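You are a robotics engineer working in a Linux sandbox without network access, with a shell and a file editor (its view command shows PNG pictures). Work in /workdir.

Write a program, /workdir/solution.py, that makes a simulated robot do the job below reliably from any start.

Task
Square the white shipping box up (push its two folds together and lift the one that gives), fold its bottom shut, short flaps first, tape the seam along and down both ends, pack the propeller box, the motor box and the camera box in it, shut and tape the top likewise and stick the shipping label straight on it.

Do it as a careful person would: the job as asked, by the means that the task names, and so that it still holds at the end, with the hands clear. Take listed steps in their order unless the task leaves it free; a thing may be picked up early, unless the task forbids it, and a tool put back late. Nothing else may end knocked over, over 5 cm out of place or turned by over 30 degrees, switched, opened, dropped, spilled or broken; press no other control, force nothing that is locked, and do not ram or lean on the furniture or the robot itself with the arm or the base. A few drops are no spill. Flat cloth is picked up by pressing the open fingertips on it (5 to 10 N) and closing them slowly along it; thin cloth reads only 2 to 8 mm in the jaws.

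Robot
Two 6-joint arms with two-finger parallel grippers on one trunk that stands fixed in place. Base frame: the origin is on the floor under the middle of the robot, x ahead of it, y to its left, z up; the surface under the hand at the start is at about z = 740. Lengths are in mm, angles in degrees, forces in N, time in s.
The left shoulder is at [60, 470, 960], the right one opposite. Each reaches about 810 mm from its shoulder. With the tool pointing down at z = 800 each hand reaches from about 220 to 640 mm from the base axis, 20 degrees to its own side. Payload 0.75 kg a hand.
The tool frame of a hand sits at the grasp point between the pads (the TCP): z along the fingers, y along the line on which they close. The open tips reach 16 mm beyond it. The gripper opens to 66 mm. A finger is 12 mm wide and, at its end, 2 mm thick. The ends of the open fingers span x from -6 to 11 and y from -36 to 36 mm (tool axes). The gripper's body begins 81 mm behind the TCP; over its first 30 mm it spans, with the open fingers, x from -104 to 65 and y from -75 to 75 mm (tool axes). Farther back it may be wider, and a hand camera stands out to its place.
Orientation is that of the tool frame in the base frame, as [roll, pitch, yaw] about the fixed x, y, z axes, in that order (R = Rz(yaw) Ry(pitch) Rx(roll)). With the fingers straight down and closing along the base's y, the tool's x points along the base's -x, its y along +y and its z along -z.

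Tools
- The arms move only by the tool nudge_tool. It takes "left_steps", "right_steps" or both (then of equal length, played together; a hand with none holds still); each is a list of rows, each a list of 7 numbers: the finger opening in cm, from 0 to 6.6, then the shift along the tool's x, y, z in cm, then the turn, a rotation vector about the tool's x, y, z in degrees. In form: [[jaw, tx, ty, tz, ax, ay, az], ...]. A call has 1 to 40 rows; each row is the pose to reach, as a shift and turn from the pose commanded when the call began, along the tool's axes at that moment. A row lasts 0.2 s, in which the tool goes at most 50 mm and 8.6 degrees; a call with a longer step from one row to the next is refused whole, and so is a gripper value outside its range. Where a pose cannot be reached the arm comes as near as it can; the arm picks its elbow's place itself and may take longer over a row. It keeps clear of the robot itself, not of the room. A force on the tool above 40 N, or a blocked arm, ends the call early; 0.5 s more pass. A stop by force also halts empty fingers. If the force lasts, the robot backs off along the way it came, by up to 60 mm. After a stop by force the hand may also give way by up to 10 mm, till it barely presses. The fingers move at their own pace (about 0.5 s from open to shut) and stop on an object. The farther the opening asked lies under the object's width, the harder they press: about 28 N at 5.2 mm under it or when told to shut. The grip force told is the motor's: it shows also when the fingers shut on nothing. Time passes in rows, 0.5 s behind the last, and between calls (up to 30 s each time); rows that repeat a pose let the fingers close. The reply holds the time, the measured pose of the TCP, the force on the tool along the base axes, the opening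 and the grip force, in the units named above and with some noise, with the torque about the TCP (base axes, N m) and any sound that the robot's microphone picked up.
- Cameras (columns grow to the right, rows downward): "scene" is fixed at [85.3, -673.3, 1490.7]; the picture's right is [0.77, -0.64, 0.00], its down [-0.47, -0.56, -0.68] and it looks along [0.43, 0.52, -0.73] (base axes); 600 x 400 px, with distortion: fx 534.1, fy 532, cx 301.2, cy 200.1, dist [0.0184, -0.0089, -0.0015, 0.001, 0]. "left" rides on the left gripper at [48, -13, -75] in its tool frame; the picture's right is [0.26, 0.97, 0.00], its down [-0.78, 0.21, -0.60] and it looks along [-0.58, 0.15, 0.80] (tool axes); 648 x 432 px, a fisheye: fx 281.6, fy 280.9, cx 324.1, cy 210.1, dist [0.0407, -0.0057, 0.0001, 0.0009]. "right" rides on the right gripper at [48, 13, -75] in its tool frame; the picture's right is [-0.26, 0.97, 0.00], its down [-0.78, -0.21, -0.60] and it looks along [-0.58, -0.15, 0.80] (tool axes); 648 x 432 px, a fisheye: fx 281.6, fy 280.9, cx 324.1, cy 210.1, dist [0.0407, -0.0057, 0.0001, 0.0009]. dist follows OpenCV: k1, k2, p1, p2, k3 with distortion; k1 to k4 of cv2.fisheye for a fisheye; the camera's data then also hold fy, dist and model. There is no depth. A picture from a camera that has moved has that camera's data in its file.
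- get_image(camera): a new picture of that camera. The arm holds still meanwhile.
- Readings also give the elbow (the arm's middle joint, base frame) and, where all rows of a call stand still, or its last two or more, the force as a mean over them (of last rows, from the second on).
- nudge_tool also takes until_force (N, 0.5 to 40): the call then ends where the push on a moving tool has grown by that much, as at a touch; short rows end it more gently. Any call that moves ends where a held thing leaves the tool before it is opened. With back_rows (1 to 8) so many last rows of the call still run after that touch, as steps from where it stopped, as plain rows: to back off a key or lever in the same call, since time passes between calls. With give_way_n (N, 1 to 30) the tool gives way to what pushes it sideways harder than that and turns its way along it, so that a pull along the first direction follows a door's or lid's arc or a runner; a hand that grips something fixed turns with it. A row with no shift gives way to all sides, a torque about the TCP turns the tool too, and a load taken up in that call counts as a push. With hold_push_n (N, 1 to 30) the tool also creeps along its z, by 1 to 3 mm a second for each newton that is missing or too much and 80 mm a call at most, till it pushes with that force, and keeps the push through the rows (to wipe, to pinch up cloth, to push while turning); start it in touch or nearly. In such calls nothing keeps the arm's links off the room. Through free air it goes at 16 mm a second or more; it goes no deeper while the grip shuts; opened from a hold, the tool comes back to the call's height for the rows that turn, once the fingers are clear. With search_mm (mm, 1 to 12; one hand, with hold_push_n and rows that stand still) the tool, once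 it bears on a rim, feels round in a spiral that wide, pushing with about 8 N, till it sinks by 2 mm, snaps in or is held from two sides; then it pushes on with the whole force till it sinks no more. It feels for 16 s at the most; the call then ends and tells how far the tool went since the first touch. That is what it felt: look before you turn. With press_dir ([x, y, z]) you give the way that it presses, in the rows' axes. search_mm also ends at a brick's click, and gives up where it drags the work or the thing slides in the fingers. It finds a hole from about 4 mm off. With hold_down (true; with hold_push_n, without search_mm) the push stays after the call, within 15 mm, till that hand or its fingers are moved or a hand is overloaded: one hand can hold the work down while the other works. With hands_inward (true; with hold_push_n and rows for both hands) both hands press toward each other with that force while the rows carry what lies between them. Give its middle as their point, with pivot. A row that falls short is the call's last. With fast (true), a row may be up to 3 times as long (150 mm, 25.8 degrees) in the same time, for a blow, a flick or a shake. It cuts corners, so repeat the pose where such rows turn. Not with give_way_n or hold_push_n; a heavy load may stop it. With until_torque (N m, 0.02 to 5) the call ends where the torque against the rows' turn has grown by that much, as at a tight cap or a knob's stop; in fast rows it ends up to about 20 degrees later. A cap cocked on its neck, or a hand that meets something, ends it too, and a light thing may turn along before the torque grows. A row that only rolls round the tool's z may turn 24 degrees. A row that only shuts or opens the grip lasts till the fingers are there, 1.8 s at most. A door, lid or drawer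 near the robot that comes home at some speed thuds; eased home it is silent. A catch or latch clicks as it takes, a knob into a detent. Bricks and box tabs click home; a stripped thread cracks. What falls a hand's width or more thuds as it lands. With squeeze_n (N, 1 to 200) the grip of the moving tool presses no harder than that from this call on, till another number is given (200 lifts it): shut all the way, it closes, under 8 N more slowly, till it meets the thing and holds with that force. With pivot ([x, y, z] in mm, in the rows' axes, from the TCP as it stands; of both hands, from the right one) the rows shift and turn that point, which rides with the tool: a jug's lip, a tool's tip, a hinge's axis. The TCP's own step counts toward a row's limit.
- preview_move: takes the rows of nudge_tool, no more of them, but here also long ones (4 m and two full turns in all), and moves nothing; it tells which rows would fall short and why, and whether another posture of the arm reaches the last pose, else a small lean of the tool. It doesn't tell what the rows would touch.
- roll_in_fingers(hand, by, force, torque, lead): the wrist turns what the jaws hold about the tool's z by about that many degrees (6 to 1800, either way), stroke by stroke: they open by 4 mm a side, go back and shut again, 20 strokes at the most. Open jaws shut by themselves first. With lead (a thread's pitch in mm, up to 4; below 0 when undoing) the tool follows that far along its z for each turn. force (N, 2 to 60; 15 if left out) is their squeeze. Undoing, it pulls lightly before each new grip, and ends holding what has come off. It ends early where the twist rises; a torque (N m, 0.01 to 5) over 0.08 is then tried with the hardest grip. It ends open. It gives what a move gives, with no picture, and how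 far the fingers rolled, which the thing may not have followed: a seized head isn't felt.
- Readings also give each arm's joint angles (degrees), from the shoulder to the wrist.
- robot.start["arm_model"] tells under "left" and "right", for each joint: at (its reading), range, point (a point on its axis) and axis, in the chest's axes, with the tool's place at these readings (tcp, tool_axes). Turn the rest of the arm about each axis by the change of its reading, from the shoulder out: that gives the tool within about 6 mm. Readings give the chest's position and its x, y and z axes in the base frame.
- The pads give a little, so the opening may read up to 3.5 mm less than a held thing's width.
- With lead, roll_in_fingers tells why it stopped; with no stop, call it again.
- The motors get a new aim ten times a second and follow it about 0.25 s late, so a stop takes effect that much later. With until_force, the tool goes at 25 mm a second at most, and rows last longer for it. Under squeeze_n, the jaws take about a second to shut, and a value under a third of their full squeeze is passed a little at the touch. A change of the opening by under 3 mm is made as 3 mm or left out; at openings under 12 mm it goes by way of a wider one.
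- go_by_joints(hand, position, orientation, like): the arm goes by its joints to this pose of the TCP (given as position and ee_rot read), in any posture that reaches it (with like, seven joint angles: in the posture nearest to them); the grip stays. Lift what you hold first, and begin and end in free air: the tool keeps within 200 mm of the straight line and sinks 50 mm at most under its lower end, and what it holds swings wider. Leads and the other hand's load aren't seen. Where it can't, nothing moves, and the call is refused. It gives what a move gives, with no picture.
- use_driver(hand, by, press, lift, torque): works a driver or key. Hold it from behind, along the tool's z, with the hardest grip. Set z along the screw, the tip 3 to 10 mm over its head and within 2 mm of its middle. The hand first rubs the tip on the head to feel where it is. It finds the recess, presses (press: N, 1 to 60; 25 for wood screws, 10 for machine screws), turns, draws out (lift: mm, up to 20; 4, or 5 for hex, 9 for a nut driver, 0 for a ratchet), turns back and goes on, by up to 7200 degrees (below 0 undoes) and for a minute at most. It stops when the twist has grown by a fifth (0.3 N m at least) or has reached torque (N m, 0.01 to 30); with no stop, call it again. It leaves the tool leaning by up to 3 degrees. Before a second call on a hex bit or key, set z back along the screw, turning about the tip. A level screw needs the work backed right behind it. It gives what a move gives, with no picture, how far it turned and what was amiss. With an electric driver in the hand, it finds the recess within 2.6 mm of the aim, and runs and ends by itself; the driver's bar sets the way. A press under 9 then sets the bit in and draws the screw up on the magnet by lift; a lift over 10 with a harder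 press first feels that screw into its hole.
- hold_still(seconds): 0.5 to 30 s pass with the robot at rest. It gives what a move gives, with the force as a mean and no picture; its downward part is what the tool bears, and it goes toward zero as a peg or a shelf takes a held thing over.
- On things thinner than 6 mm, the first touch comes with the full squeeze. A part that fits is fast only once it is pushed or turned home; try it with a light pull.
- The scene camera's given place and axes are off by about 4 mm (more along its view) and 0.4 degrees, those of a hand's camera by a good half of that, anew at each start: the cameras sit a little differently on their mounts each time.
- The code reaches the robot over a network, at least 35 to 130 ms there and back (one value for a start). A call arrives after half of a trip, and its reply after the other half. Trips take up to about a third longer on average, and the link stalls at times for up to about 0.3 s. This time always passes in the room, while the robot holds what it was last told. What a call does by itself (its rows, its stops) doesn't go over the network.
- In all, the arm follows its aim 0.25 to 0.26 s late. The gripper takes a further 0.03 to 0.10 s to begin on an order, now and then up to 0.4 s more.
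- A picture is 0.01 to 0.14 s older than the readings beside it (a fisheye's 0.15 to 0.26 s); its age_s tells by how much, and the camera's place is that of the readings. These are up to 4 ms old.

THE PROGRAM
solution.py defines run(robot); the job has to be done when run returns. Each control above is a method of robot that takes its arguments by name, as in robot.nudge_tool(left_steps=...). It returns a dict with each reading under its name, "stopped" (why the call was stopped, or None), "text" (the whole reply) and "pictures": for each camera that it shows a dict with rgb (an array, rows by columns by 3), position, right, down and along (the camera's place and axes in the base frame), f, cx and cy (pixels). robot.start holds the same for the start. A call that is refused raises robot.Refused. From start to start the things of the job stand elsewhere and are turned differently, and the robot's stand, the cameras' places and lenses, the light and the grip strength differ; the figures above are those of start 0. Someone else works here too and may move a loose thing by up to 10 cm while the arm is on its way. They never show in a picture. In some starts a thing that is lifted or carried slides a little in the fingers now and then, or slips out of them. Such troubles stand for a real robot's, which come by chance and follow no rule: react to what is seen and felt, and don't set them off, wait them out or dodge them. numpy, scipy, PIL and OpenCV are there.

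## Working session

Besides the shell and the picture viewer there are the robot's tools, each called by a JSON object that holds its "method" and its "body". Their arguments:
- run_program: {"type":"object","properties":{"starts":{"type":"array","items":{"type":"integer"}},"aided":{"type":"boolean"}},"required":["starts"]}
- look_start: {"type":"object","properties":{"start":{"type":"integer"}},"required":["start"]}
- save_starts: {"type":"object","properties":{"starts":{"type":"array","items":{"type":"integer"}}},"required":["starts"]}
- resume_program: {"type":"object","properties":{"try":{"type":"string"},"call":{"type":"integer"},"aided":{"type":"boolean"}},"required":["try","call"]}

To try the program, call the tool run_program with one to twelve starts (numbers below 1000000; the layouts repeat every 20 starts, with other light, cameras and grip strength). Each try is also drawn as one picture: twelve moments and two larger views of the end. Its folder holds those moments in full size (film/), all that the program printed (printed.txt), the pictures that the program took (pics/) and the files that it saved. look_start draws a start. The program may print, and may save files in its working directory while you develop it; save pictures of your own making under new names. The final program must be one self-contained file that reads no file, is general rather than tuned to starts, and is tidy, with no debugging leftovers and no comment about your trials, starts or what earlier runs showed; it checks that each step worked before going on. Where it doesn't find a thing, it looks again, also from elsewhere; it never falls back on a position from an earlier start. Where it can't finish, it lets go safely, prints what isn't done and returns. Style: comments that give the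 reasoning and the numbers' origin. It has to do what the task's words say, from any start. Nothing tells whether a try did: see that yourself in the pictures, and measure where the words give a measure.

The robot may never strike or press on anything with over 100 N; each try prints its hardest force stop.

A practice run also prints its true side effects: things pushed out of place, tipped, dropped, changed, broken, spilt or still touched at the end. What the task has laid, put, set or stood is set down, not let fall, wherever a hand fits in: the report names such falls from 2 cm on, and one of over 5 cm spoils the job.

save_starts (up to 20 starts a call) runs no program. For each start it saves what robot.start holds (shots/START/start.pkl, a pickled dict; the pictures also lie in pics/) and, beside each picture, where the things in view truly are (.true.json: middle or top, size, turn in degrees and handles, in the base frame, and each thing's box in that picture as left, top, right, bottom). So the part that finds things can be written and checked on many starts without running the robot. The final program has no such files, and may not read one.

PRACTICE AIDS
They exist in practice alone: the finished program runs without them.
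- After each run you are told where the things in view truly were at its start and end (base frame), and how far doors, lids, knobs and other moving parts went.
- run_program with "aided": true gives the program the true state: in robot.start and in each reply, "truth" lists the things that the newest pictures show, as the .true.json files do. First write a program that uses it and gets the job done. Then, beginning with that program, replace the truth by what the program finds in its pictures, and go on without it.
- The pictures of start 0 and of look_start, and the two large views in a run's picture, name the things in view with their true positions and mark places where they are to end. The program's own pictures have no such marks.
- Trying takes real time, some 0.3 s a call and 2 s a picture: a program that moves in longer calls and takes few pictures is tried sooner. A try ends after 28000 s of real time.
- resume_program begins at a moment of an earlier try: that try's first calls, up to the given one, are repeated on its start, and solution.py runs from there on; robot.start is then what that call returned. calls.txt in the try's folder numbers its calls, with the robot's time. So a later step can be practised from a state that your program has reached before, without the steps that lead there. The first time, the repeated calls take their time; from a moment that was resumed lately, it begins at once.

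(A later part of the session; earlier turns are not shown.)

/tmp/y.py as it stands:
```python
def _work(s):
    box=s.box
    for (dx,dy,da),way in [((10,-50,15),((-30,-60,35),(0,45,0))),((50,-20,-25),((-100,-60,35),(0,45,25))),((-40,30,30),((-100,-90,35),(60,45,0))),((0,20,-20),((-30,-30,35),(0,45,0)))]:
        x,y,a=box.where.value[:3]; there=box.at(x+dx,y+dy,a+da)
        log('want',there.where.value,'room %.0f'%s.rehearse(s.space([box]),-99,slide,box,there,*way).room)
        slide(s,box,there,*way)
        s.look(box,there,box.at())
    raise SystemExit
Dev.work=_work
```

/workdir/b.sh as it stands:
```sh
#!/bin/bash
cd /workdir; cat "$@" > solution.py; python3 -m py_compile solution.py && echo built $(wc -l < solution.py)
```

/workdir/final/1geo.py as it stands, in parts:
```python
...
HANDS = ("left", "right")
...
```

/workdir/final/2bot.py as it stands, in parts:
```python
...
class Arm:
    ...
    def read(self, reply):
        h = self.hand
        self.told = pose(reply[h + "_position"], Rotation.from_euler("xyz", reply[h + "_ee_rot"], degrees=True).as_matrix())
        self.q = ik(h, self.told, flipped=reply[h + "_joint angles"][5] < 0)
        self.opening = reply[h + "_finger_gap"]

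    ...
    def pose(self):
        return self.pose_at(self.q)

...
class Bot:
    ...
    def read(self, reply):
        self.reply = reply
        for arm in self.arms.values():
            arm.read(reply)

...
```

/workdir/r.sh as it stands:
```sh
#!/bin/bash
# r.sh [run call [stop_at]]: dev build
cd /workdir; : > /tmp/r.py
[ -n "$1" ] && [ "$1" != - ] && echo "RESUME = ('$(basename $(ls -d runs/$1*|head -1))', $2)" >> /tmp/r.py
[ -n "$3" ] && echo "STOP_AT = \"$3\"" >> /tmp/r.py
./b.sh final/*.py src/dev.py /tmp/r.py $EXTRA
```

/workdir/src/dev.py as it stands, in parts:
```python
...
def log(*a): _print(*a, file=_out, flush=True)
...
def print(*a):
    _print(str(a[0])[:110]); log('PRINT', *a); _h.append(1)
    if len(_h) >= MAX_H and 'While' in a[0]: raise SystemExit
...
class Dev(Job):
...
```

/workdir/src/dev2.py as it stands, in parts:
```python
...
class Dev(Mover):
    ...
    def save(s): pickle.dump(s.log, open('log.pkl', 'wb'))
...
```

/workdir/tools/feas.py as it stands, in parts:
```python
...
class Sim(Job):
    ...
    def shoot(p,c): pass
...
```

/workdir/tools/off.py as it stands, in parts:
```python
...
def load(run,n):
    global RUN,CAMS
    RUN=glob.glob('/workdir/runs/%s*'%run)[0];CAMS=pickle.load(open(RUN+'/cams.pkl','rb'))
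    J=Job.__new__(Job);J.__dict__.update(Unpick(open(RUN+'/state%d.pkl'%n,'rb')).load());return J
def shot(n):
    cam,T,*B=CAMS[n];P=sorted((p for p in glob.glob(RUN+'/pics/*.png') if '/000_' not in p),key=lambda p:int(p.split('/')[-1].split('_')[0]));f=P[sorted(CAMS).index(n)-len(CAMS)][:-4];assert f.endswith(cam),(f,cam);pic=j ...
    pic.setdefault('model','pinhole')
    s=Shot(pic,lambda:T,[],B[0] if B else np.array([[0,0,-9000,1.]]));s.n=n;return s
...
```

View /workdir/runs/088_start40/film.png

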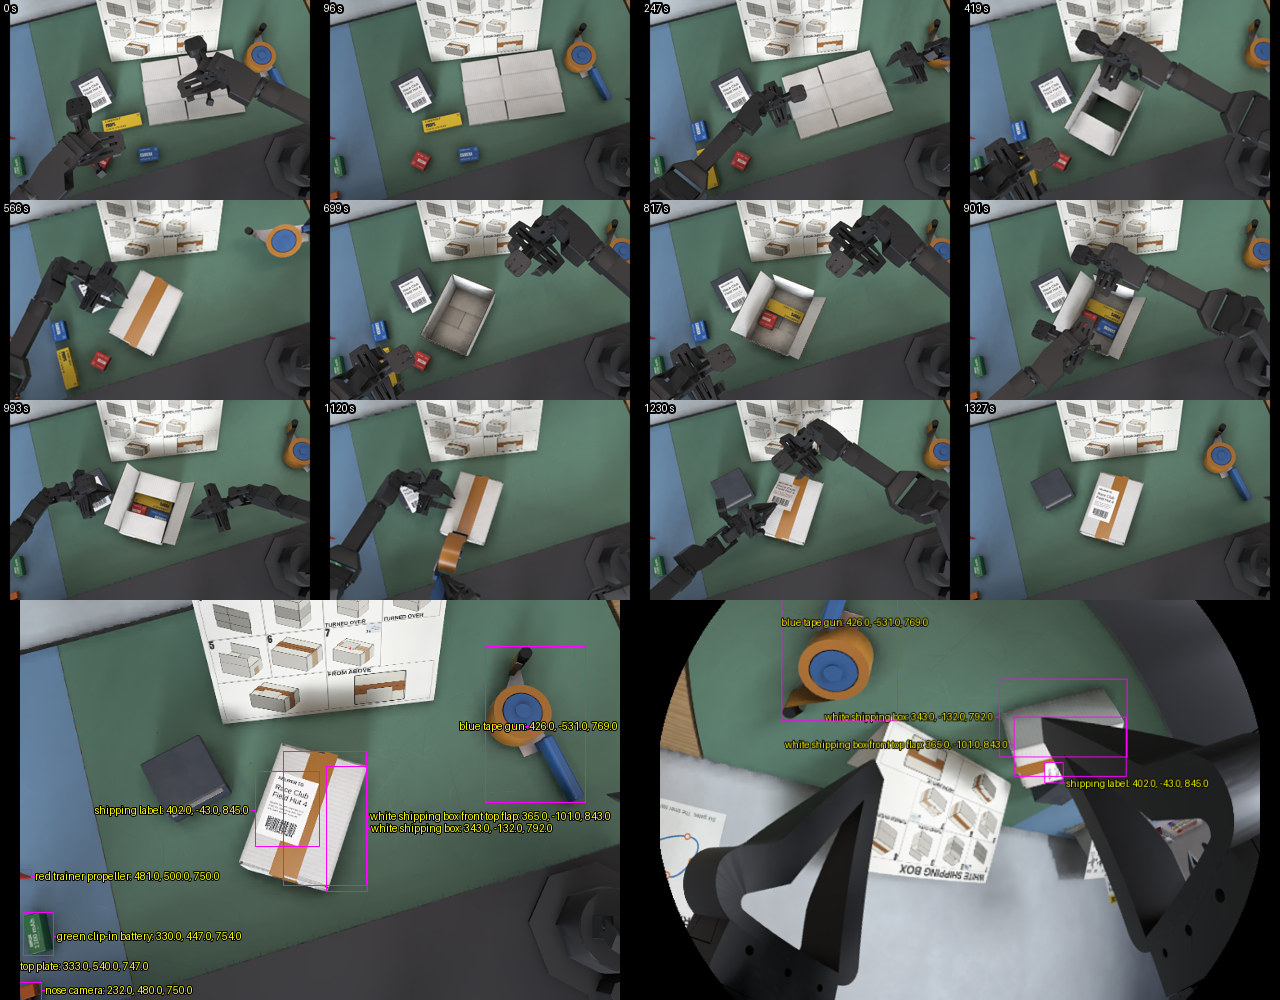

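View /workdir/runs/088_start41/film.png

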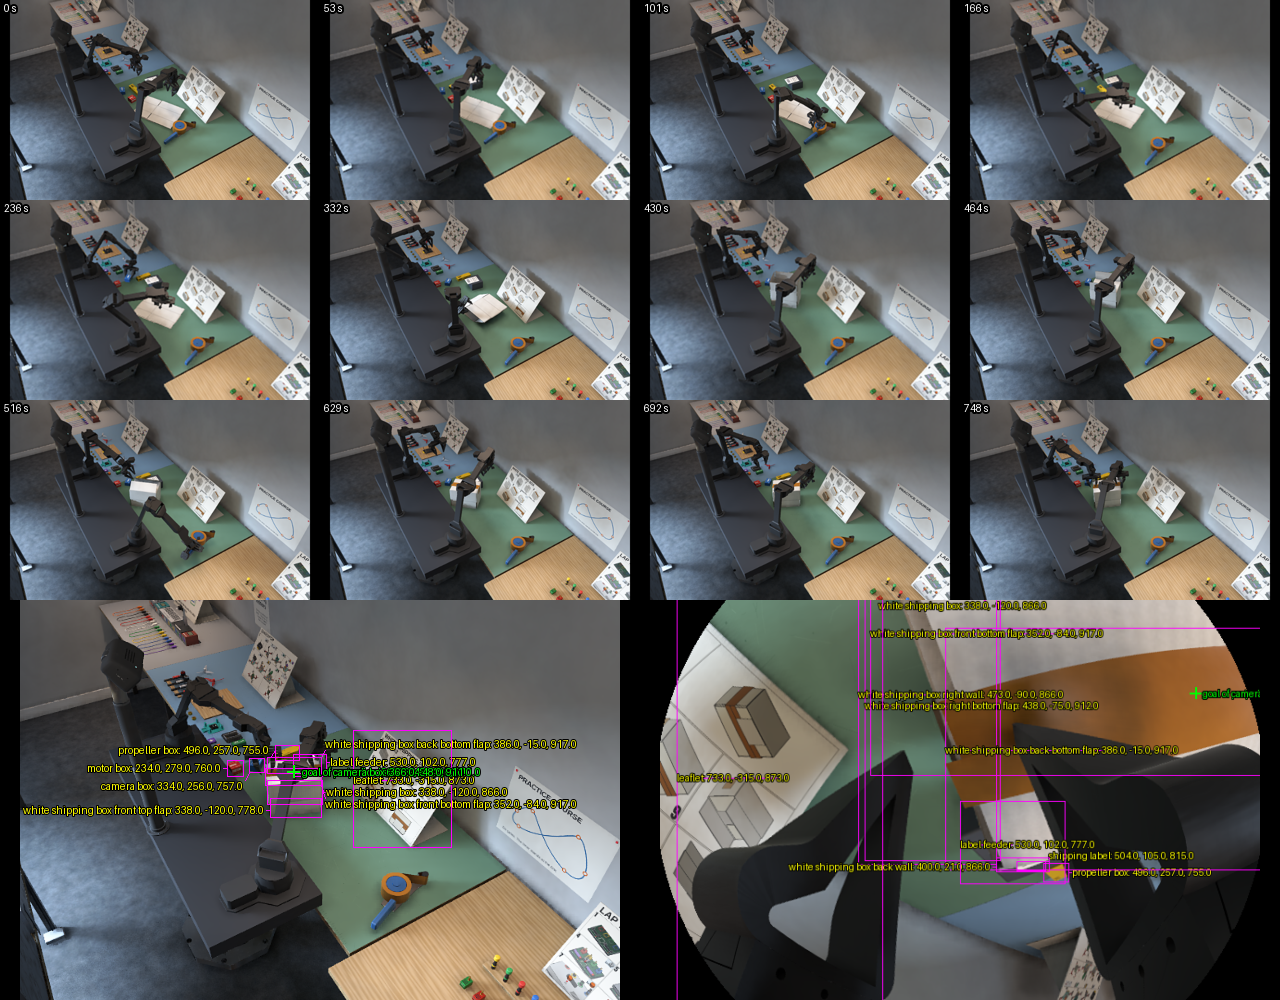

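```bash
cd /workdir; sed -n 374,402p runs/088_start41/calls.txt | cut -c1-200; ls runs/088_start41/film; ls runs/088_start41/pics | tail -22; sed -E 's/ +/ /g' runs/088_start41/out.txt | cut -c1-200 | head -30; cat tools/off.py
```

```text
374 632.8 s get_image
375 632.9 s get_image
376 641.4 s nudge_tool
377 645.9 s nudge_tool
378 651.9 s nudge_tool
379 651.9 s get_image
380 652.0 s get_image
381 652.1 s get_image
382 653.0 s nudge_tool
383 653.7 s nudge_tool
384 654.5 s nudge_tool
385 655.2 s nudge_tool
386 656.0 s nudge_tool
387 657.8 s nudge_tool
388 659.2 s nudge_tool
389 664.1 s nudge_tool
390 670.9 s nudge_tool
391 675.2 s nudge_tool
392 677.2 s nudge_tool
393 678.5 s nudge_tool
394 680.5 s nudge_tool
395 686.9 s nudge_tool
396 690.4 s nudge_tool
397 692.0 s nudge_tool
398 692.0 s get_image
399 692.1 s get_image
400 692.1 s get_image
401 694.2 s nudge_tool
402 696.8 s nudge_tool
00_0s.png
01_53s.png
02_101s.png
03_166s.png
04_236s.png
05_332s.png
06_430s.png
07_464s.png
08_516s.png
09_629s.png
10_692s.png
11_748s.png
435_left.json
435_left.png
436_right.json
436_right.png
440_left.json
440_left.png
441_right.json
441_right.png
442_scene.json
442_scene.png
457_scene.json
457_scene.png
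458_left.json
458_left.png
459_right.json
459_right.png
463_left.json
463_left.png
464_right.json
464_right.png
465_scene.json
465_scene.png
 survey 0.91 0.78 0.69 0.81 0.63 0.82 [ 339.8 -147.7 29.3 2.3] [-0.9 -0.1 0.4 3.1 0.1 -2.2] [-0.8 -0.1 -0. 2.2 2.7 0.6]
STEP 51 lay the tape gun ready t=93 cpu=5
 51 pick tape g room 39 ()
 62 put tape g room 67 ()
 63 hold tape gun [ 376.7 -487.1 831.9] 14.4 met 0.61 | off [-8.3 0.9 2.9] yaw 14.0 tilt 25 moved [ 0.4 -0.2 1.1] [ 0.7 -22.4 0.8]
 65 hold tape gun [ 400.6 -700.3 825.5] 20.3 met 0.71 | off [-8.4 1.7 2.5] yaw 20.0 tilt 21 moved [ 3.9 -0.5 -0.5] [ -1. -19. 0.9]
 76 look tape gun [ 404.9 -699.4 769. ] 20.6 met -1.00 | off [-6.1 1.6 0. ] yaw 20.0 tilt 0
STEP 76 open the flat box t=125 cpu=5
 76 pick propel room 46 ()
 call 84 STOP stopped in row 1 (left hand): the force on the tool passed its limit at 40 N (the readings are from []
PRINT While trying to open the flat box: a hand met something.
 92 look lying [ 340. -148.1 29.3 2.5] fl [0. 0. 0. 0.] met -1.00 | off [-6. 0.9 -0.2] yaw -60.0 tilt 0 BW=178
 97 look propeller box [389.1 78.8 755. ] -83.3 met -1.00 | off [-6.9 1.8 0. ] yaw -83.0 tilt 0
STEP 97 open the flat box t=156 cpu=8
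 97 pick propel room 13 ()
 109 put propel room 20 ()
 117 pick motor room 37 ()
 127 put motor room 21 ()
 136 pick camera room 9 ()
 148 put camera room 21 ()
 157 slide shippi room 14 ((45, 24, -90, 90), (0, 0, 1)) [ 394. -175.1 11.3 2.5]
 176 look lying [ 393. -170.5 10.6 2.8] fl [0. 0. 0. 0.] met 0.82 | off [-7. 1.5 -0.2] yaw -80.0 tilt 0 BW=178
 176 open_up shippi room 20 ()
 197 look lying [ 391.5 -166. 10.2 37.5] fl [0. 0. 0. 0.] met 0.69 | off [-5.5 2. -0.2] yaw -80.0 tilt 0 BW=143 LW=37 RW=37
STEP 197 stand the box bottom up t=320 cpu=13
 197 stand_up shippi room 20 (1,) [333. -87. 10. 47.5]
 213 look on flaps [326.7 -99.7 10.3 48.4] fl [-1. -1. 2. -1.] met 0.73 | off [-6. 2. -0.5] yaw -80.0 tilt 90 BW=131 LW=49 RW=49
STEP 213 square the box t=358 cpu=14
 213 carry shippi room 21 ((0, 0),) [326.7 -99.7 10.3 90. ]
 235 look on flaps [325.5 -99.4 10.8 89.9] fl [-1. -0. 0. 0.] met 0.63 | off [-7. 1.5 -0.5] yaw -79.0 tilt 90 BW=91 LW=89 RW=89
"""offline view of a run: J=load(run,state); shot(n); draw(shots,things)"""
import sys,pickle,glob,json,os
from PIL import Image,ImageDraw
for f in sorted(glob.glob('/workdir/final/[1-9]*.py')): exec(compile(open(f).read(),f,'exec'))
np.set_printoptions(suppress=True,linewidth=200,precision=1)
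class Unpick(pickle.Unpickler):
    def persistent_load(s,k): return None if k=='robot' else globals()[k]
def load(run,n):
    global RUN,CAMS
    RUN=glob.glob('/workdir/runs/%s*'%run)[0];CAMS=pickle.load(open(RUN+'/cams.pkl','rb'))
    J=Job.__new__(Job);J.__dict__.update(Unpick(open(RUN+'/state%d.pkl'%n,'rb')).load());return J
def shot(n):
    cam,T,*B=CAMS[n];P=sorted((p for p in glob.glob(RUN+'/pics/*.png') if '/000_' not in p),key=lambda p:int(p.split('/')[-1].split('_')[0]));f=P[sorted(CAMS).index(n)-len(CAMS)][:-4];assert f.endswith(cam),(f,cam);pic=json.load(open(f+'.json'));pic['rgb']=np.array(Image.open(f+'.png').convert('RGB'))
    pic.setdefault('model','pinhole')
    s=Shot(pic,lambda:T,[],B[0] if B else np.array([[0,0,-9000,1.]]));s.n=n;return s
PAL=np.array([(0,110,0),(255,255,255),(255,255,0),(255,0,0),(0,0,255),(255,140,0),(90,90,90),(0,0,0),(140,80,20)],np.uint8)
def draw(shots,things,others=(),kinds=True,cols=None,reach=3,out='/workdir/v/m.png',crop=None):
    rows=[]
    for s in shots:
        im=s.rgb.copy();pts=[]
        for t,(solid,P,N,off) in edge_matches(s,things,others,reach).items():
            for p,o in zip(s.pixels(P),off):
                if np.isfinite(p).all(): cv2.circle(im,(int(round(p[0])),int(round(p[1]))),1,(0,255,255) if abs(o)<1.5 else (255,0,255),-1);pts.append(p)
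        ims=[im]+([PAL[s.kind]] if kinds else [])
        if crop and pts:
            c=np.clip(np.mean(pts,axis=0),crop/2,np.array(im.shape[1::-1])-crop/2).astype(int);ims=[i[c[1]-crop//2:c[1]+crop//2,c[0]-crop//2:c[0]+crop//2] for i in ims]
        else: ims=[np.pad(i,((0,432-i.shape[0]),(0,648-i.shape[1]),(0,0))) for i in ims]
        ims[0]=cv2.putText(np.ascontiguousarray(ims[0]),str(s.n),(3,14),0,0.5,(255,255,0));rows.append(np.hstack(ims))
    cols=cols or 1;rows+=[rows[0]*0]*(-len(rows)%cols)
    Image.fromarray(np.vstack([np.hstack(rows[k:k+cols]) for k in range(0,len(rows),cols)])).save(out)
```

```bash
cd /workdir; cat > src/watch.py <<'EOF'


# dev: after every move within the watched actions, take pictures and log the truth of the box
WATCH, CAMS_ = (), ('scene', 'left', 'right')
_do, _move = Dev.do, Dev.move
def do_(s, action, thing, *a, **k):
    s.watching = action.__name__ in WATCH
    try: _do(s, action, thing, *a, **k)
    finally: s.watching = False
def move_(s, **k):
    r = _move(s, **k)
    if getattr(s, 'watching', False):
        n = s.n()
        for c in CAMS_: s.shoot(c)
        t = s.robot.truth.get(WATCH_THING); 
        log('    w', n, *['%s %s d%s' % (h[0], s.arms[h].pose[:3, 3].round(), (s.arms[h].pose - s.arms[h].goal)[:3, 3].round()) for h in HANDS if h in k], {k: t.get(k) for k in ('centre', 'yaw', 'tilt')} if t and t['n'] > n else '')
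    return r
WATCH_THING = 'white shipping box'
Dev.do, Dev.move = do_, move_
EOF
echo "WATCH=('flip',)" > /tmp/y.py; EXTRA="src/watch.py /tmp/y.py" ./r.sh 088_start41 375 "bend the long top flaps out"; cat final/2bot.py
```

```text
built 2352


# A joint comes to rest short of its command: by its friction in the way it last turned, and by what its soft
# drive yields to a torque. Both were measured on the arms (degrees; degrees per N m).
FRICTION = vec(0.15, 0.5, 0.42, 0.19, 0.26, 0.2)
FRICTION_PER_NM = vec(0, 0.088, 0, 0, 0, 0)
YIELD_PER_NM = vec(0.3, 0.205, 0.085, 0.54, 0.25, 1.1)
OPEN = 66.0


def joint_torques(points, axes, at, force, last=5):
    """Torques (N m) that a force at a point puts on the joints up to `last`."""
    torques = np.einsum("ij,ij->i", np.cross(at - points, force), axes) / 1000
    torques[last + 1:] = 0
    return torques


class Arm:
    """One arm. `q` are its joints as read; poses are true ones, corrected by the errors that the pictures showed."""

    def __init__(self, hand):
        self.hand = hand
        # Zero errors of the six joints, then the shift and the tilt of the arm's foot (it dips a little forward).
        self.errors = Unknown([1, 1, 1, 3, 3, 3, 4, 4, 3, 0.3, 0.3], [0] * 9 + [0.1, 0.4])
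        self.q = self.told = self.opening = self.cmd = self.goal = self.held = None
        self.way, self.trim, self.push = np.zeros(6), np.zeros(6), np.zeros(3)
        self.jaw = self.jaw_sent = OPEN

    def read(self, reply):
        h = self.hand
        self.told = pose(reply[h + "_position"], Rotation.from_euler("xyz", reply[h + "_ee_rot"], degrees=True).as_matrix())
        self.q = ik(h, self.told, flipped=reply[h + "_joint angles"][5] < 0)
        self.opening = reply[h + "_finger_gap"]

    def foot(self):
        errors, shoulder = self.errors.value, SHOULDER[self.hand]
        R = rotv([errors[9], errors[10], 0])
        return pose(shoulder + errors[6:9] - R @ shoulder, R)

    def pose_at(self, q):
        return self.foot() @ fk(self.hand, q + self.errors.value[:6])

    def joints_at(self, T):
        return ik(self.hand, inv(self.foot()) @ T) - self.errors.value[:6]

    @property
    def pose(self):
        return self.pose_at(self.q)

    def command(self, q, before, push):
        """The pose to command so that the joints come from `before` to q and press with `push` there."""
        self.way = np.where(np.abs(q - before) > 0.03, np.sign(q - before), self.way)
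        T, points, axes = chain(self.hand, q)
        weights = [((points[1] + points[2]) / 2, 0.8, 1), ((points[2] + points[3]) / 2, 0.7, 2), (apply(T, [-12, 0, -110]), 0.9, 5)]
        tip = apply(T, [3.5, 0, 16])
        if self.held:
            weights.append((apply(T @ self.held.in_hand, self.held.middle), self.held.mass, 5))
            tip = apply(T @ self.held.in_hand, self.held.tip)
        torque = sum(joint_torques(points, axes, at, -9.81 * kg * Z, last) for at, kg, last in weights)
        torque -= joint_torques(points, axes, tip, push)
        friction = FRICTION + FRICTION_PER_NM * np.abs(torque)
        return fk(self.hand, q + self.way * friction - YIELD_PER_NM * torque + self.trim)


def subdivide(starts, paths, step, turn):
    """Cuts the hands' paths alike into pieces of at most `step` mm and `turn` degrees."""
    before, rows = dict(starts), {h: [] for h in paths}
    for k in range(len(next(iter(paths.values())))):
        n = max(int(np.ceil(max(np.array(gap(before[h], paths[h][k])) / [step, turn]) - 1e-3)) for h in paths) or 1
        for h in paths:
            rows[h] += [blend(before[h], paths[h][k], (i + 1) / n) for i in range(n)]
            before[h] = paths[h][k]
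    return rows


def as_lists(poses):
    return {h: p if isinstance(p, list) else [p] for h, p in poses.items()}


class Bot:
    """Moves the soft arms to true poses, and presses with them by commanding what the wanted force will bend them."""

    def __init__(self, robot):
        self.robot = robot
        self.arms = {h: Arm(h) for h in HANDS}
        self.read(robot.start)

    def read(self, reply):
        self.reply = reply
        for arm in self.arms.values():
            arm.read(reply)

    def take_over(self, *hands):
        """Rows count from the commanded pose, which no reading tells: command one that holds the arm where it is."""
        for h in hands:
            arm = self.arms[h]
            arm.way, arm.trim = np.zeros(6), np.zeros(6)
            arm.cmd = arm.command(arm.q, arm.q, arm.push)
            try:
                self.read(self.robot.go_by_joints(
                    hand=h, position=arm.cmd[:3, 3].tolist(), like=np.insert(arm.q * MIRROR[h], 2, 0).tolist(),
                    orientation=Rotation.from_matrix(arm.cmd[:3, :3]).as_euler("xyz", degrees=True).tolist()))
            except self.robot.Refused:
                arm.cmd = arm.told
            arm.goal = arm.pose

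    def send(self, commands, wait):
        """Plays commanded poses and then `wait` rows at rest. Gives the reason if the robot stopped on the way."""
        rows = subdivide({h: self.arms[h].cmd for h in commands}, commands, 49, 8.5)
        rows = {h: r + r[-1:] * wait for h, r in rows.items()}
        for first in range(0, len(next(iter(rows.values()))), 40):
            steps = {}
            for h in rows:
                arm, part = self.arms[h], rows[h][first:first + 40]
                shifts = [inv(arm.cmd) @ T for T in part]
                steps[h + "_steps"] = [[arm.jaw / 10, *(D[:3, 3] / 10).tolist(), *logr(D[:3, :3]).tolist()] for D in shifts]
                arm.cmd, arm.jaw_sent = part[-1], arm.jaw
            self.read(self.robot.nudge_tool(**steps))
            stopped = self.reply["stopped"]
            if stopped:
                self.take_over(*rows)
                return stopped
        return None

    def follow(self, joint_rows, push=None, wait=1):
        """Takes the arms through rows of joint angles; `push` is reached within the first three rows.

        The force is reckoned from the motors, and friction alone can trip its stop: then the rest goes at half speed.
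        """
        for _ in range(3):
            commands = {}
            for h, rows in joint_rows.items():
                arm, wanted = self.arms[h], np.asarray((push or {}).get(h, np.zeros(3)), float)
                before, commands[h] = arm.q, []
                for k, q in enumerate(rows):
                    share = min(1.0, (k + 1) / min(3, len(rows)))
                    commands[h].append(arm.command(q, before, arm.push + share * (wanted - arm.push)))
                    before = np.where(np.abs(q - before) > 0.03, q, before)
                arm.goal, arm.push = arm.pose_at(rows[-1]), wanted
            stopped = self.send(commands, wait)
            for arm in self.arms.values():
                if arm.held and arm.opening < arm.held.width - 8:
                    raise Hindered(f"the {arm.held.name} has left the fingers")
            if not stopped:
                return
            k = np.argmin(sum(np.abs(np.array(rows) - self.arms[h].q).sum(axis=1) for h, rows in joint_rows.items()))
            rest = {h: [self.arms[h].q] + rows[k:] for h, rows in joint_rows.items()}
            joint_rows = {h: [q for a, b in zip(rows, rows[1:]) for q in ((a + b) / 2, b)] for h, rows in rest.items()}
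        raise Hindered(stopped)

    def move(self, step=25, turn=6, push=None, wait=1, **poses):
        """Moves the hands on straight lines through one pose each, or through lists of as many poses."""
        rows = subdivide({h: self.arms[h].goal for h in poses}, as_lists(poses), step, turn)
        self.follow({h: [self.arms[h].joints_at(T) for T in rows[h]] for h in rows}, push, wait)

    def settle(self, *hands, tolerance=1.0):
        """In free air: trims the commands until the hands are where they were sent. Straight moves keep the trim."""
        for _ in range(5):
            commands = {}
            for h in hands:
                arm = self.arms[h]
                far, turned = gap(arm.pose, arm.goal)
                if far > tolerance or turned > 0.7 * tolerance:
                    q = arm.joints_at(arm.goal)
                    short = q - arm.q
                    arm.trim = np.clip(arm.trim + np.where(short * arm.way > 0, 0.9, 0.4) * short * (np.abs(short) > 0.03), -2, 2)
                    commands[h] = [arm.command(q, arm.q, arm.push)]
            if not commands:
                return
            if self.send(commands, wait=0):
                raise Hindered("a hand met something")

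    def jaws(self, **openings):
        """Sets the openings that the jaws take with the next move."""
        for h, opening in openings.items():
            self.arms[h].jaw = opening

    def grip(self, **openings):
        """Opens or shuts the jaws with the hands still. Card that gives way can stop the call; then it is repeated."""
        self.jaws(**openings)
        still = {h: [self.arms[h].cmd] for h in openings if openings[h] != self.arms[h].jaw_sent}
        if still and self.send(still, wait=2):
            self.send({h: [self.arms[h].cmd] for h in still}, wait=2)
```

{"method": "resume_program", "body": {"try": "088_start41", "call": 375, "aided": true}}

```text
start 41: the program ran to its end; ended at 767 s after 98 calls; force stops 4, the hardest at 40 N; side effects: none; picture: runs/089_start41/film.png
truly, at the start (base frame, mm): white shipping box middle [346.0, -149.0, 742.0], turned -60.0 degrees; propeller box middle [339.0, 127.0, 755.0], turned -83.0 degrees; white shipping box inside top [307.0, -171.0, 818.0], turned -60.0 degrees; motor box middle [257.0, 23.0, 760.0], turned 11.0 degrees; camera box middle [233.0, 169.0, 757.0], turned -111.0 degrees; shipping label middle [504.0, 105.0, 815.0], turned -96.0 degrees; white shipping box back wall middle [420.0, -280.0, 751.0], turned to 178.0 degrees (shut 90.0, open 0.0); white shipping box back top flap middle [497.0, -236.0, 751.0], turned to 0.0 degrees (shut 90.0, open 0.0); white shipping box back bottom flap middle [343.0, -324.0, 751.0], turned to 0.0 degrees (shut 90.0, open 0.0); label feeder middle [530.0, 102.0, 777.0], turned -96.0 degrees; white shipping box left top flap middle [403.0, -77.0, 748.0], turned to 0.0 degrees (shut 90.0, open 0.0); blue tape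 gun middle [388.0, -489.0, 769.0], turned 13.0 degrees; white shipping box left wall middle [329.0, -119.0, 748.0], turned to 2.0 degrees (shut 90.0, open 0.0); white shipping box front top flap middle [424.0, -106.0, 742.0], turned to 0.0 degrees (shut 90.0, open 0.0); white shipping box front bottom flap middle [269.0, -193.0, 742.0], turned to 0.0 degrees (shut 90.0, open 0.0); leaflet middle [733.0, -315.0, 873.0], turned -90.0 degrees
truly, at the end (base frame, mm): white shipping box middle [366.0, -114.0, 792.0], turned 165.0 degrees; propeller box middle [496.0, 257.0, 755.0], turned 0.0 degrees; motor box middle [234.0, 279.0, 760.0], turned 0.0 degrees; camera box middle [334.0, 256.0, 757.0], turned -135.0 degrees; shipping label middle [504.0, 105.0, 815.0], turned -96.0 degrees; white shipping box right top flap middle [275.0, -11.0, 877.0], turned to 0.7 degrees (shut 90.0, open 0.0); white shipping box front top flap middle [366.0, -113.0, 881.0], turned to 1.5 degrees (shut 90.0, open 0.0); white shipping box back top flap middle [399.0, 35.0, 881.0], turned to 1.4 degrees (shut 90.0, open 0.0); white shipping box left top flap middle [491.0, -68.0, 877.0], turned to 0.0 degrees (shut 90.0, open 0.0); white shipping box right wall middle [275.0, -10.0, 793.0], turned to 87.4 degrees (shut 90.0, open 0.0); white shipping box back wall middle [400.0, 36.0, 793.0], turned to 92.6 degrees (shut 90.0, open 0.0); white shipping box left wall middle [491.0, -68.0, 793.0], turned to 87.4 degrees (shut 90.0, open 0.0); white shipping box right bottom flap middle [312.0, -19.0, 746.0], turned to 89.9 degrees (shut 90.0, open 0.0); white shipping box front bottom flap middle [376.0, -77.0, 742.0], turned to 90.2 degrees (shut 90.0, open 0.0); white shipping box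 left bottom flap middle [454.0, -60.0, 746.0], turned to 89.9 degrees (shut 90.0, open 0.0); leaflet middle [733.0, -315.0, 873.0], turned -90.0 degrees
truly, parts that move: white shipping box back wall turns from 90 (shut) to 0 (open) degrees: 178 at the start, 48.2 to 178 on the way, 92.6 at the end; white shipping box back top flap turns from 90 (shut) to 0 (open) degrees: 0 at the start, -0.8 to 2.1 on the way, 1.4 at the end; white shipping box back bottom flap turns from 90 (shut) to 0 (open) degrees: 0 at the start, -1.4 to 90.4 on the way, 89.9 at the end; white shipping box left top flap turns from 90 (shut) to 0 (open) degrees: 0 at the start, 0 to 0 on the way, 0 at the end; white shipping box left wall turns from 90 (shut) to 0 (open) degrees: 2 at the start, 2 to 131.8 on the way, 87.4 at the end; white shipping box front top flap turns from 90 (shut) to 0 (open) degrees: 0 at the start, 0 to 3.4 on the way, 1.5 at the end; white shipping box front bottom flap turns from 90 (shut) to 0 (open) degrees: 0 at the start, 0 to 90.4 on the way, 90.2 at the end; white shipping box left bottom flap turns from 90 (shut) to 0 (open) degrees: 0 at the start, -0.8 to 153.8 on the way, 89.9 at the end
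While trying to turn the box over: stopped in row 17 (right hand): the force on the tool passed its limit at 4
```

```bash
cd /workdir; sed -E 's/ +/ /g' runs/089_start41/out.txt | cut -c1-220; ls runs/089_start41/pics | grep png | tr '\n' ' '; cat tools/mont.py | head -20
```

```text
STEP 375 turn the box over t=0 cpu=0
 375 flip shippi room 16 (50, -45) [360. -45. 75. 87.3]
 w 387 l [421. 31. 844.] d[ 6. 5. -0.] r [ 286. -107. 848.] d[-3. 1. 0.] {'centre': [302.0, -99.0, 866.0], 'yaw': -50.0, 'tilt': 90}
 w 391 l [422. 30. 846.] d[6. 4. 2.] r [ 287. -106. 849.] d[-2. 2. 1.] {'centre': [303.0, -99.0, 867.0], 'yaw': -50.0, 'tilt': 90}
 w 395 l [376. 85. 991.] d[-2. -1. -0.] r [ 251. -52. 1004.] d[ 2. -3. -2.] {'centre': [270.0, -48.0, 968.0], 'yaw': 137.0, 'tilt': 94}
 w 399 l [ 377. 85. 1000.] d[-1. 0. 2.] r [ 247. -48. 1009.] d[-2. 2. 3.] {'centre': [267.0, -41.0, 1037.0], 'yaw': -42.0, 'tilt': 91}
 w 403 l [384. 46. 858.] d[-0. 0. -0.] r [ 329. -126. 861.] d[-1. 1. 2.] {'centre': [355.0, -117.0, 904.0], 'yaw': -18.0, 'tilt': 96}
 w 407 l [386. 46. 835.] d[ 2. 2. -0.] r [ 328. -125. 840.] d[-3. 3. 3.] {'centre': [356.0, -110.0, 899.0], 'yaw': -17.0, 'tilt': 99}
 w 411 l [386. 45. 836.] d[2. 1. 1.] r [ 333. -130. 836.] d[ 1. -2. -1.] {'centre': [362.0, -117.0, 897.0], 'yaw': -19.0, 'tilt': 98}
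 w 415 l [389. 67. 840.] d[-2. -2. 2.] r [ 326. -153. 840.] d[ 1. -0. 0.] {'centre': [339.0, -119.0, 866.0], 'yaw': -25.0, 'tilt': 90}
 424 look on flaps [367.5 -49.5 65.2 87. ] fl [90. 90. 90. 91.] met 0.77 | off [-7.2 1.6 -0.5] yaw -25.0 tilt 90 BB=90 BW=92 FB=90 LB=90 LW=88 RB=90 RW=88
STEP 424 turn the box over t=693 cpu=8
 424 flip shippi room 16 (50, -45) [360. -45. 75. 87.]
 w 436 l [414. 44. 844.] d[ 6. 7. -0.] r [ 324. -128. 848.] d[-1. -2. 0.] {'centre': [337.0, -116.0, 867.0], 'yaw': -33.0, 'tilt': 90}
 w 440 l [414. 43. 844.] d[6. 6. 0.] r [ 325. -126. 849.] d[-0. 1. 1.] {'centre': [336.0, -116.0, 868.0], 'yaw': -33.0, 'tilt': 91}
 w 444 l [375. 84. 993.] d[-3. -1. 2.] r [ 251. -54. 1002.] d[ 2. -4. -4.] {'centre': [285.0, -62.0, 967.0], 'yaw': 138.0, 'tilt': 91}
 w 448 l [ 376. 85. 1000.] d[-2. -0. 1.] r [ 247. -49. 1004.] d[-1. 0. -2.] {'centre': [249.0, -26.0, 1031.0], 'yaw': -42.0, 'tilt': 90}
 w 452 l [381. 44. 860.] d[-3. -2. 1.] r [ 329. -129. 858.] d[-1. -1. -2.] {'centre': [365.0, -129.0, 812.0], 'yaw': 165.0, 'tilt': 94}
 call 456 STOP stopped in row 7 (right hand): the force on the tool passed its limit at 40 N (the readings are from []
 call 459 STOP stopped in row 9 (right hand): the force on the tool passed its limit at 40 N (the readings are from []
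 call 462 STOP stopped in row 17 (right hand): the force on the tool passed its limit at 40 N (the readings are fro []
PRINT While trying to turn the box over: stopped in row 17 (right hand): the force on the tool passed its limit at 40 N (the readings are from after the stop); the commanded pose is now the measured one.
 473 look on bottom [375.5 -37.4 75. 93.1] fl [ 1. -0. 2. 3.] met 0.64 | off [-6.4 1.5 0.2] yaw 165.0 tilt 90 BB=90 BW=93 FB=90 LB=90 LW=87 RB=90 RW=87
STEP 473 bend the long top flaps out t=767 cpu=15
END 473 t=767 cpu=15
420_right.png 425_left.png 426_right.png 427_scene.png 434_scene.png 435_left.png 436_right.png 438_scene.png 439_left.png 440_right.png 442_scene.png 443_left.png 444_right.png 446_scene.png 447_left.png 448_right.png 450_scene.png 451_left.png 452_right.png 454_scene.png 455_left.png 456_right.png 458_scene.png 459_left.png 460_right.png 462_scene.png 463_left.png 464_right.png 468_scene.png 469_left.png 470_right.png 474_left.png 475_right.png 476_scene.png 483_scene.png 484_left.png 485_right.png 487_scene.png 488_left.png 489_right.png 491_scene.png 492_left.png 493_right.png 495_scene.png 496_left.png 497_right.png 499_scene.png 500_left.png 501_right.png 517_scene.png 518_left.png 519_right.png import sys
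from PIL import Image, ImageDraw
# usage: mont.py out cols scale file[:x0,y0,x1,y1][@r] ...
out,cols,sc=sys.argv[1],int(sys.argv[2]),float(sys.argv[3])
ims=[]
for a in sys.argv[4:]:
    rot=a.endswith('@r');a=a[:-2] if rot else a
    f,_,c=a.partition(':');im=Image.open(f).convert('RGB')
    if c: im=im.crop(tuple(map(int,c.split(','))))
    if rot: im=im.rotate(180)
    im=im.resize((int(im.width*sc),int(im.height*sc)),Image.LANCZOS)
    ImageDraw.Draw(im).text((3,3),f.split('/')[-1],fill=(255,255,0));ims.append(im)
w=max(i.width for i in ims);h=max(i.height for i in ims)
W=Image.new('RGB',(w*cols,h*((len(ims)+cols-1)//cols)))
for k,i in enumerate(ims): W.paste(i,((k%cols)*w,(k//cols)*h))
W.save(out)
```

```bash
cd /workdir; P=runs/089_start41/pics; python3 tools/mont.py v/m.png 3 0.66 $P/435_left.png $P/439_left.png $P/447_left.png $P/436_right.png $P/440_right.png $P/448_right.png $P/438_scene.png:200,80,420,240 $P/446_scene.png:200,80,420,240 $P/450_scene.png:200,80,420,240; python3 - <<'EOF'
from PIL import Image
P='/workdir/runs/089_start41/pics/'
a=Image.open('/workdir/v/m.png')
for k,f in enumerate(['438_scene','446_scene','450_scene']):
    a.paste(Image.open(P+f+'.png').crop((190,80,400,220)).resize((427,285),Image.LANCZOS),(427*k,570))
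a.save('/workdir/v/m.png')
EOF
```

```text
(no output)
```

View /workdir/v/m.png

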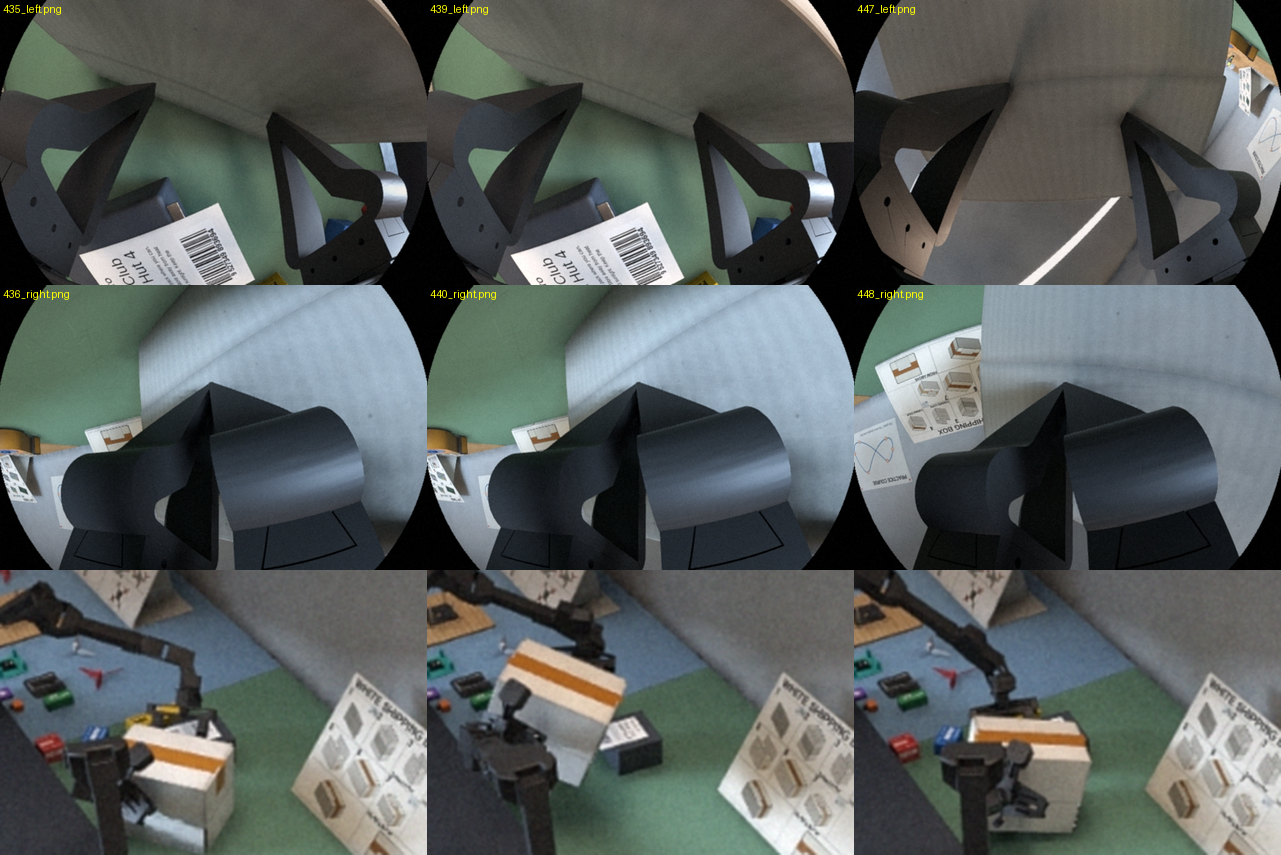

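```bash
cd /workdir; sed -n 76,86p runs/088_start41/calls.txt | tr '\n' ';'; python3 - <<'EOF'
import sys
exec(open('/workdir/tools/off.py').read())
J=load('088_start41',76)
print([ (n,c[0]) for n,c in CAMS.items() if 70<n<98])
ns=[n for n in CAMS if 76<n<84]
a=[shot(n).rgb for n in ns]
J=load('088_start42',383)
ns=[n for n in CAMS if 373<n<384]
print([(n,CAMS[n][0]) for n in ns])
a+=[shot(n).rgb for n in ns if CAMS[n][0]!='scene']
a=[np.pad(i,((0,432-i.shape[0]),(0,648-i.shape[1]),(0,0))) for i in a]
a+=[a[0]*0]*(-len(a)%2)
Image.fromarray(np.vstack([np.hstack(a[k:k+2]) for k in range(0,len(a),2)])).save('/workdir/v/m.png')
EOF
sed -E 's/ +/ /g' runs/088_start42/out.txt | cut -c1-200 | grep -B6 -A3 "357 hold"
```

```text
76 125.6 s get_image;77 131.0 s nudge_tool;78 132.4 s nudge_tool;79 135.4 s nudge_tool;80 135.5 s get_image;81 135.6 s get_image;82 137.0 s nudge_tool;83 138.8 s nudge_tool;84 139.8 s nudge_tool;85 140.6 s go_by_joints;86 142.0 s nudge_tool;[(74, 'scene'), (75, 'left'), (76, 'right'), (80, 'left'), (81, 'scene'), (90, 'scene'), (91, 'left'), (92, 'right'), (95, 'scene'), (96, 'left'), (97, 'right')]
[(376, 'scene'), (377, 'left'), (378, 'right'), (381, 'scene'), (382, 'left'), (383, 'right')]
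 301 look on flaps [337.1 -28.4 52.3 87.5] fl [86. 86. 46. 46.] met 0.82 | off [-4.4 1. -0.5] yaw -38.0 tilt 90 BB=45 BW=93 FB=46 LB=90 LW=87 RB=92 RW=87
STEP 301 tape the bottom t=542 cpu=83
 301 pick tape g room 31 ()
 313 tape shippi room 24 (55, 0)
 heard 335:rip, rip 339:rip, rip, rip, rip 340:rip 350:rip 351:rip 355:snap
 356 put tape g room 35 ()
 357 hold tape gun [ 218.1 59.9 1163.7] -47.0 met 0.69 | off [-3.9 -1.1 0.7] yaw -38.0 tilt 91 moved [-3.2 -1. -3.2] [ 0.3 -3.6 -3.9]
 373 look on flaps [339.2 -30.4 52.1 87.5] fl [90. 90. 90. 89.] met 0.84 | off [-4.5 0.1 -0.5] yaw -38.0 tilt 90 BB=90 BW=93 FB=90 LB=90 LW=87 RB=92 RW=87
 tape ............... ###########.... ##################################### facing 0.67 -0.47
 share (5, 2, 8) 14 0.00
```

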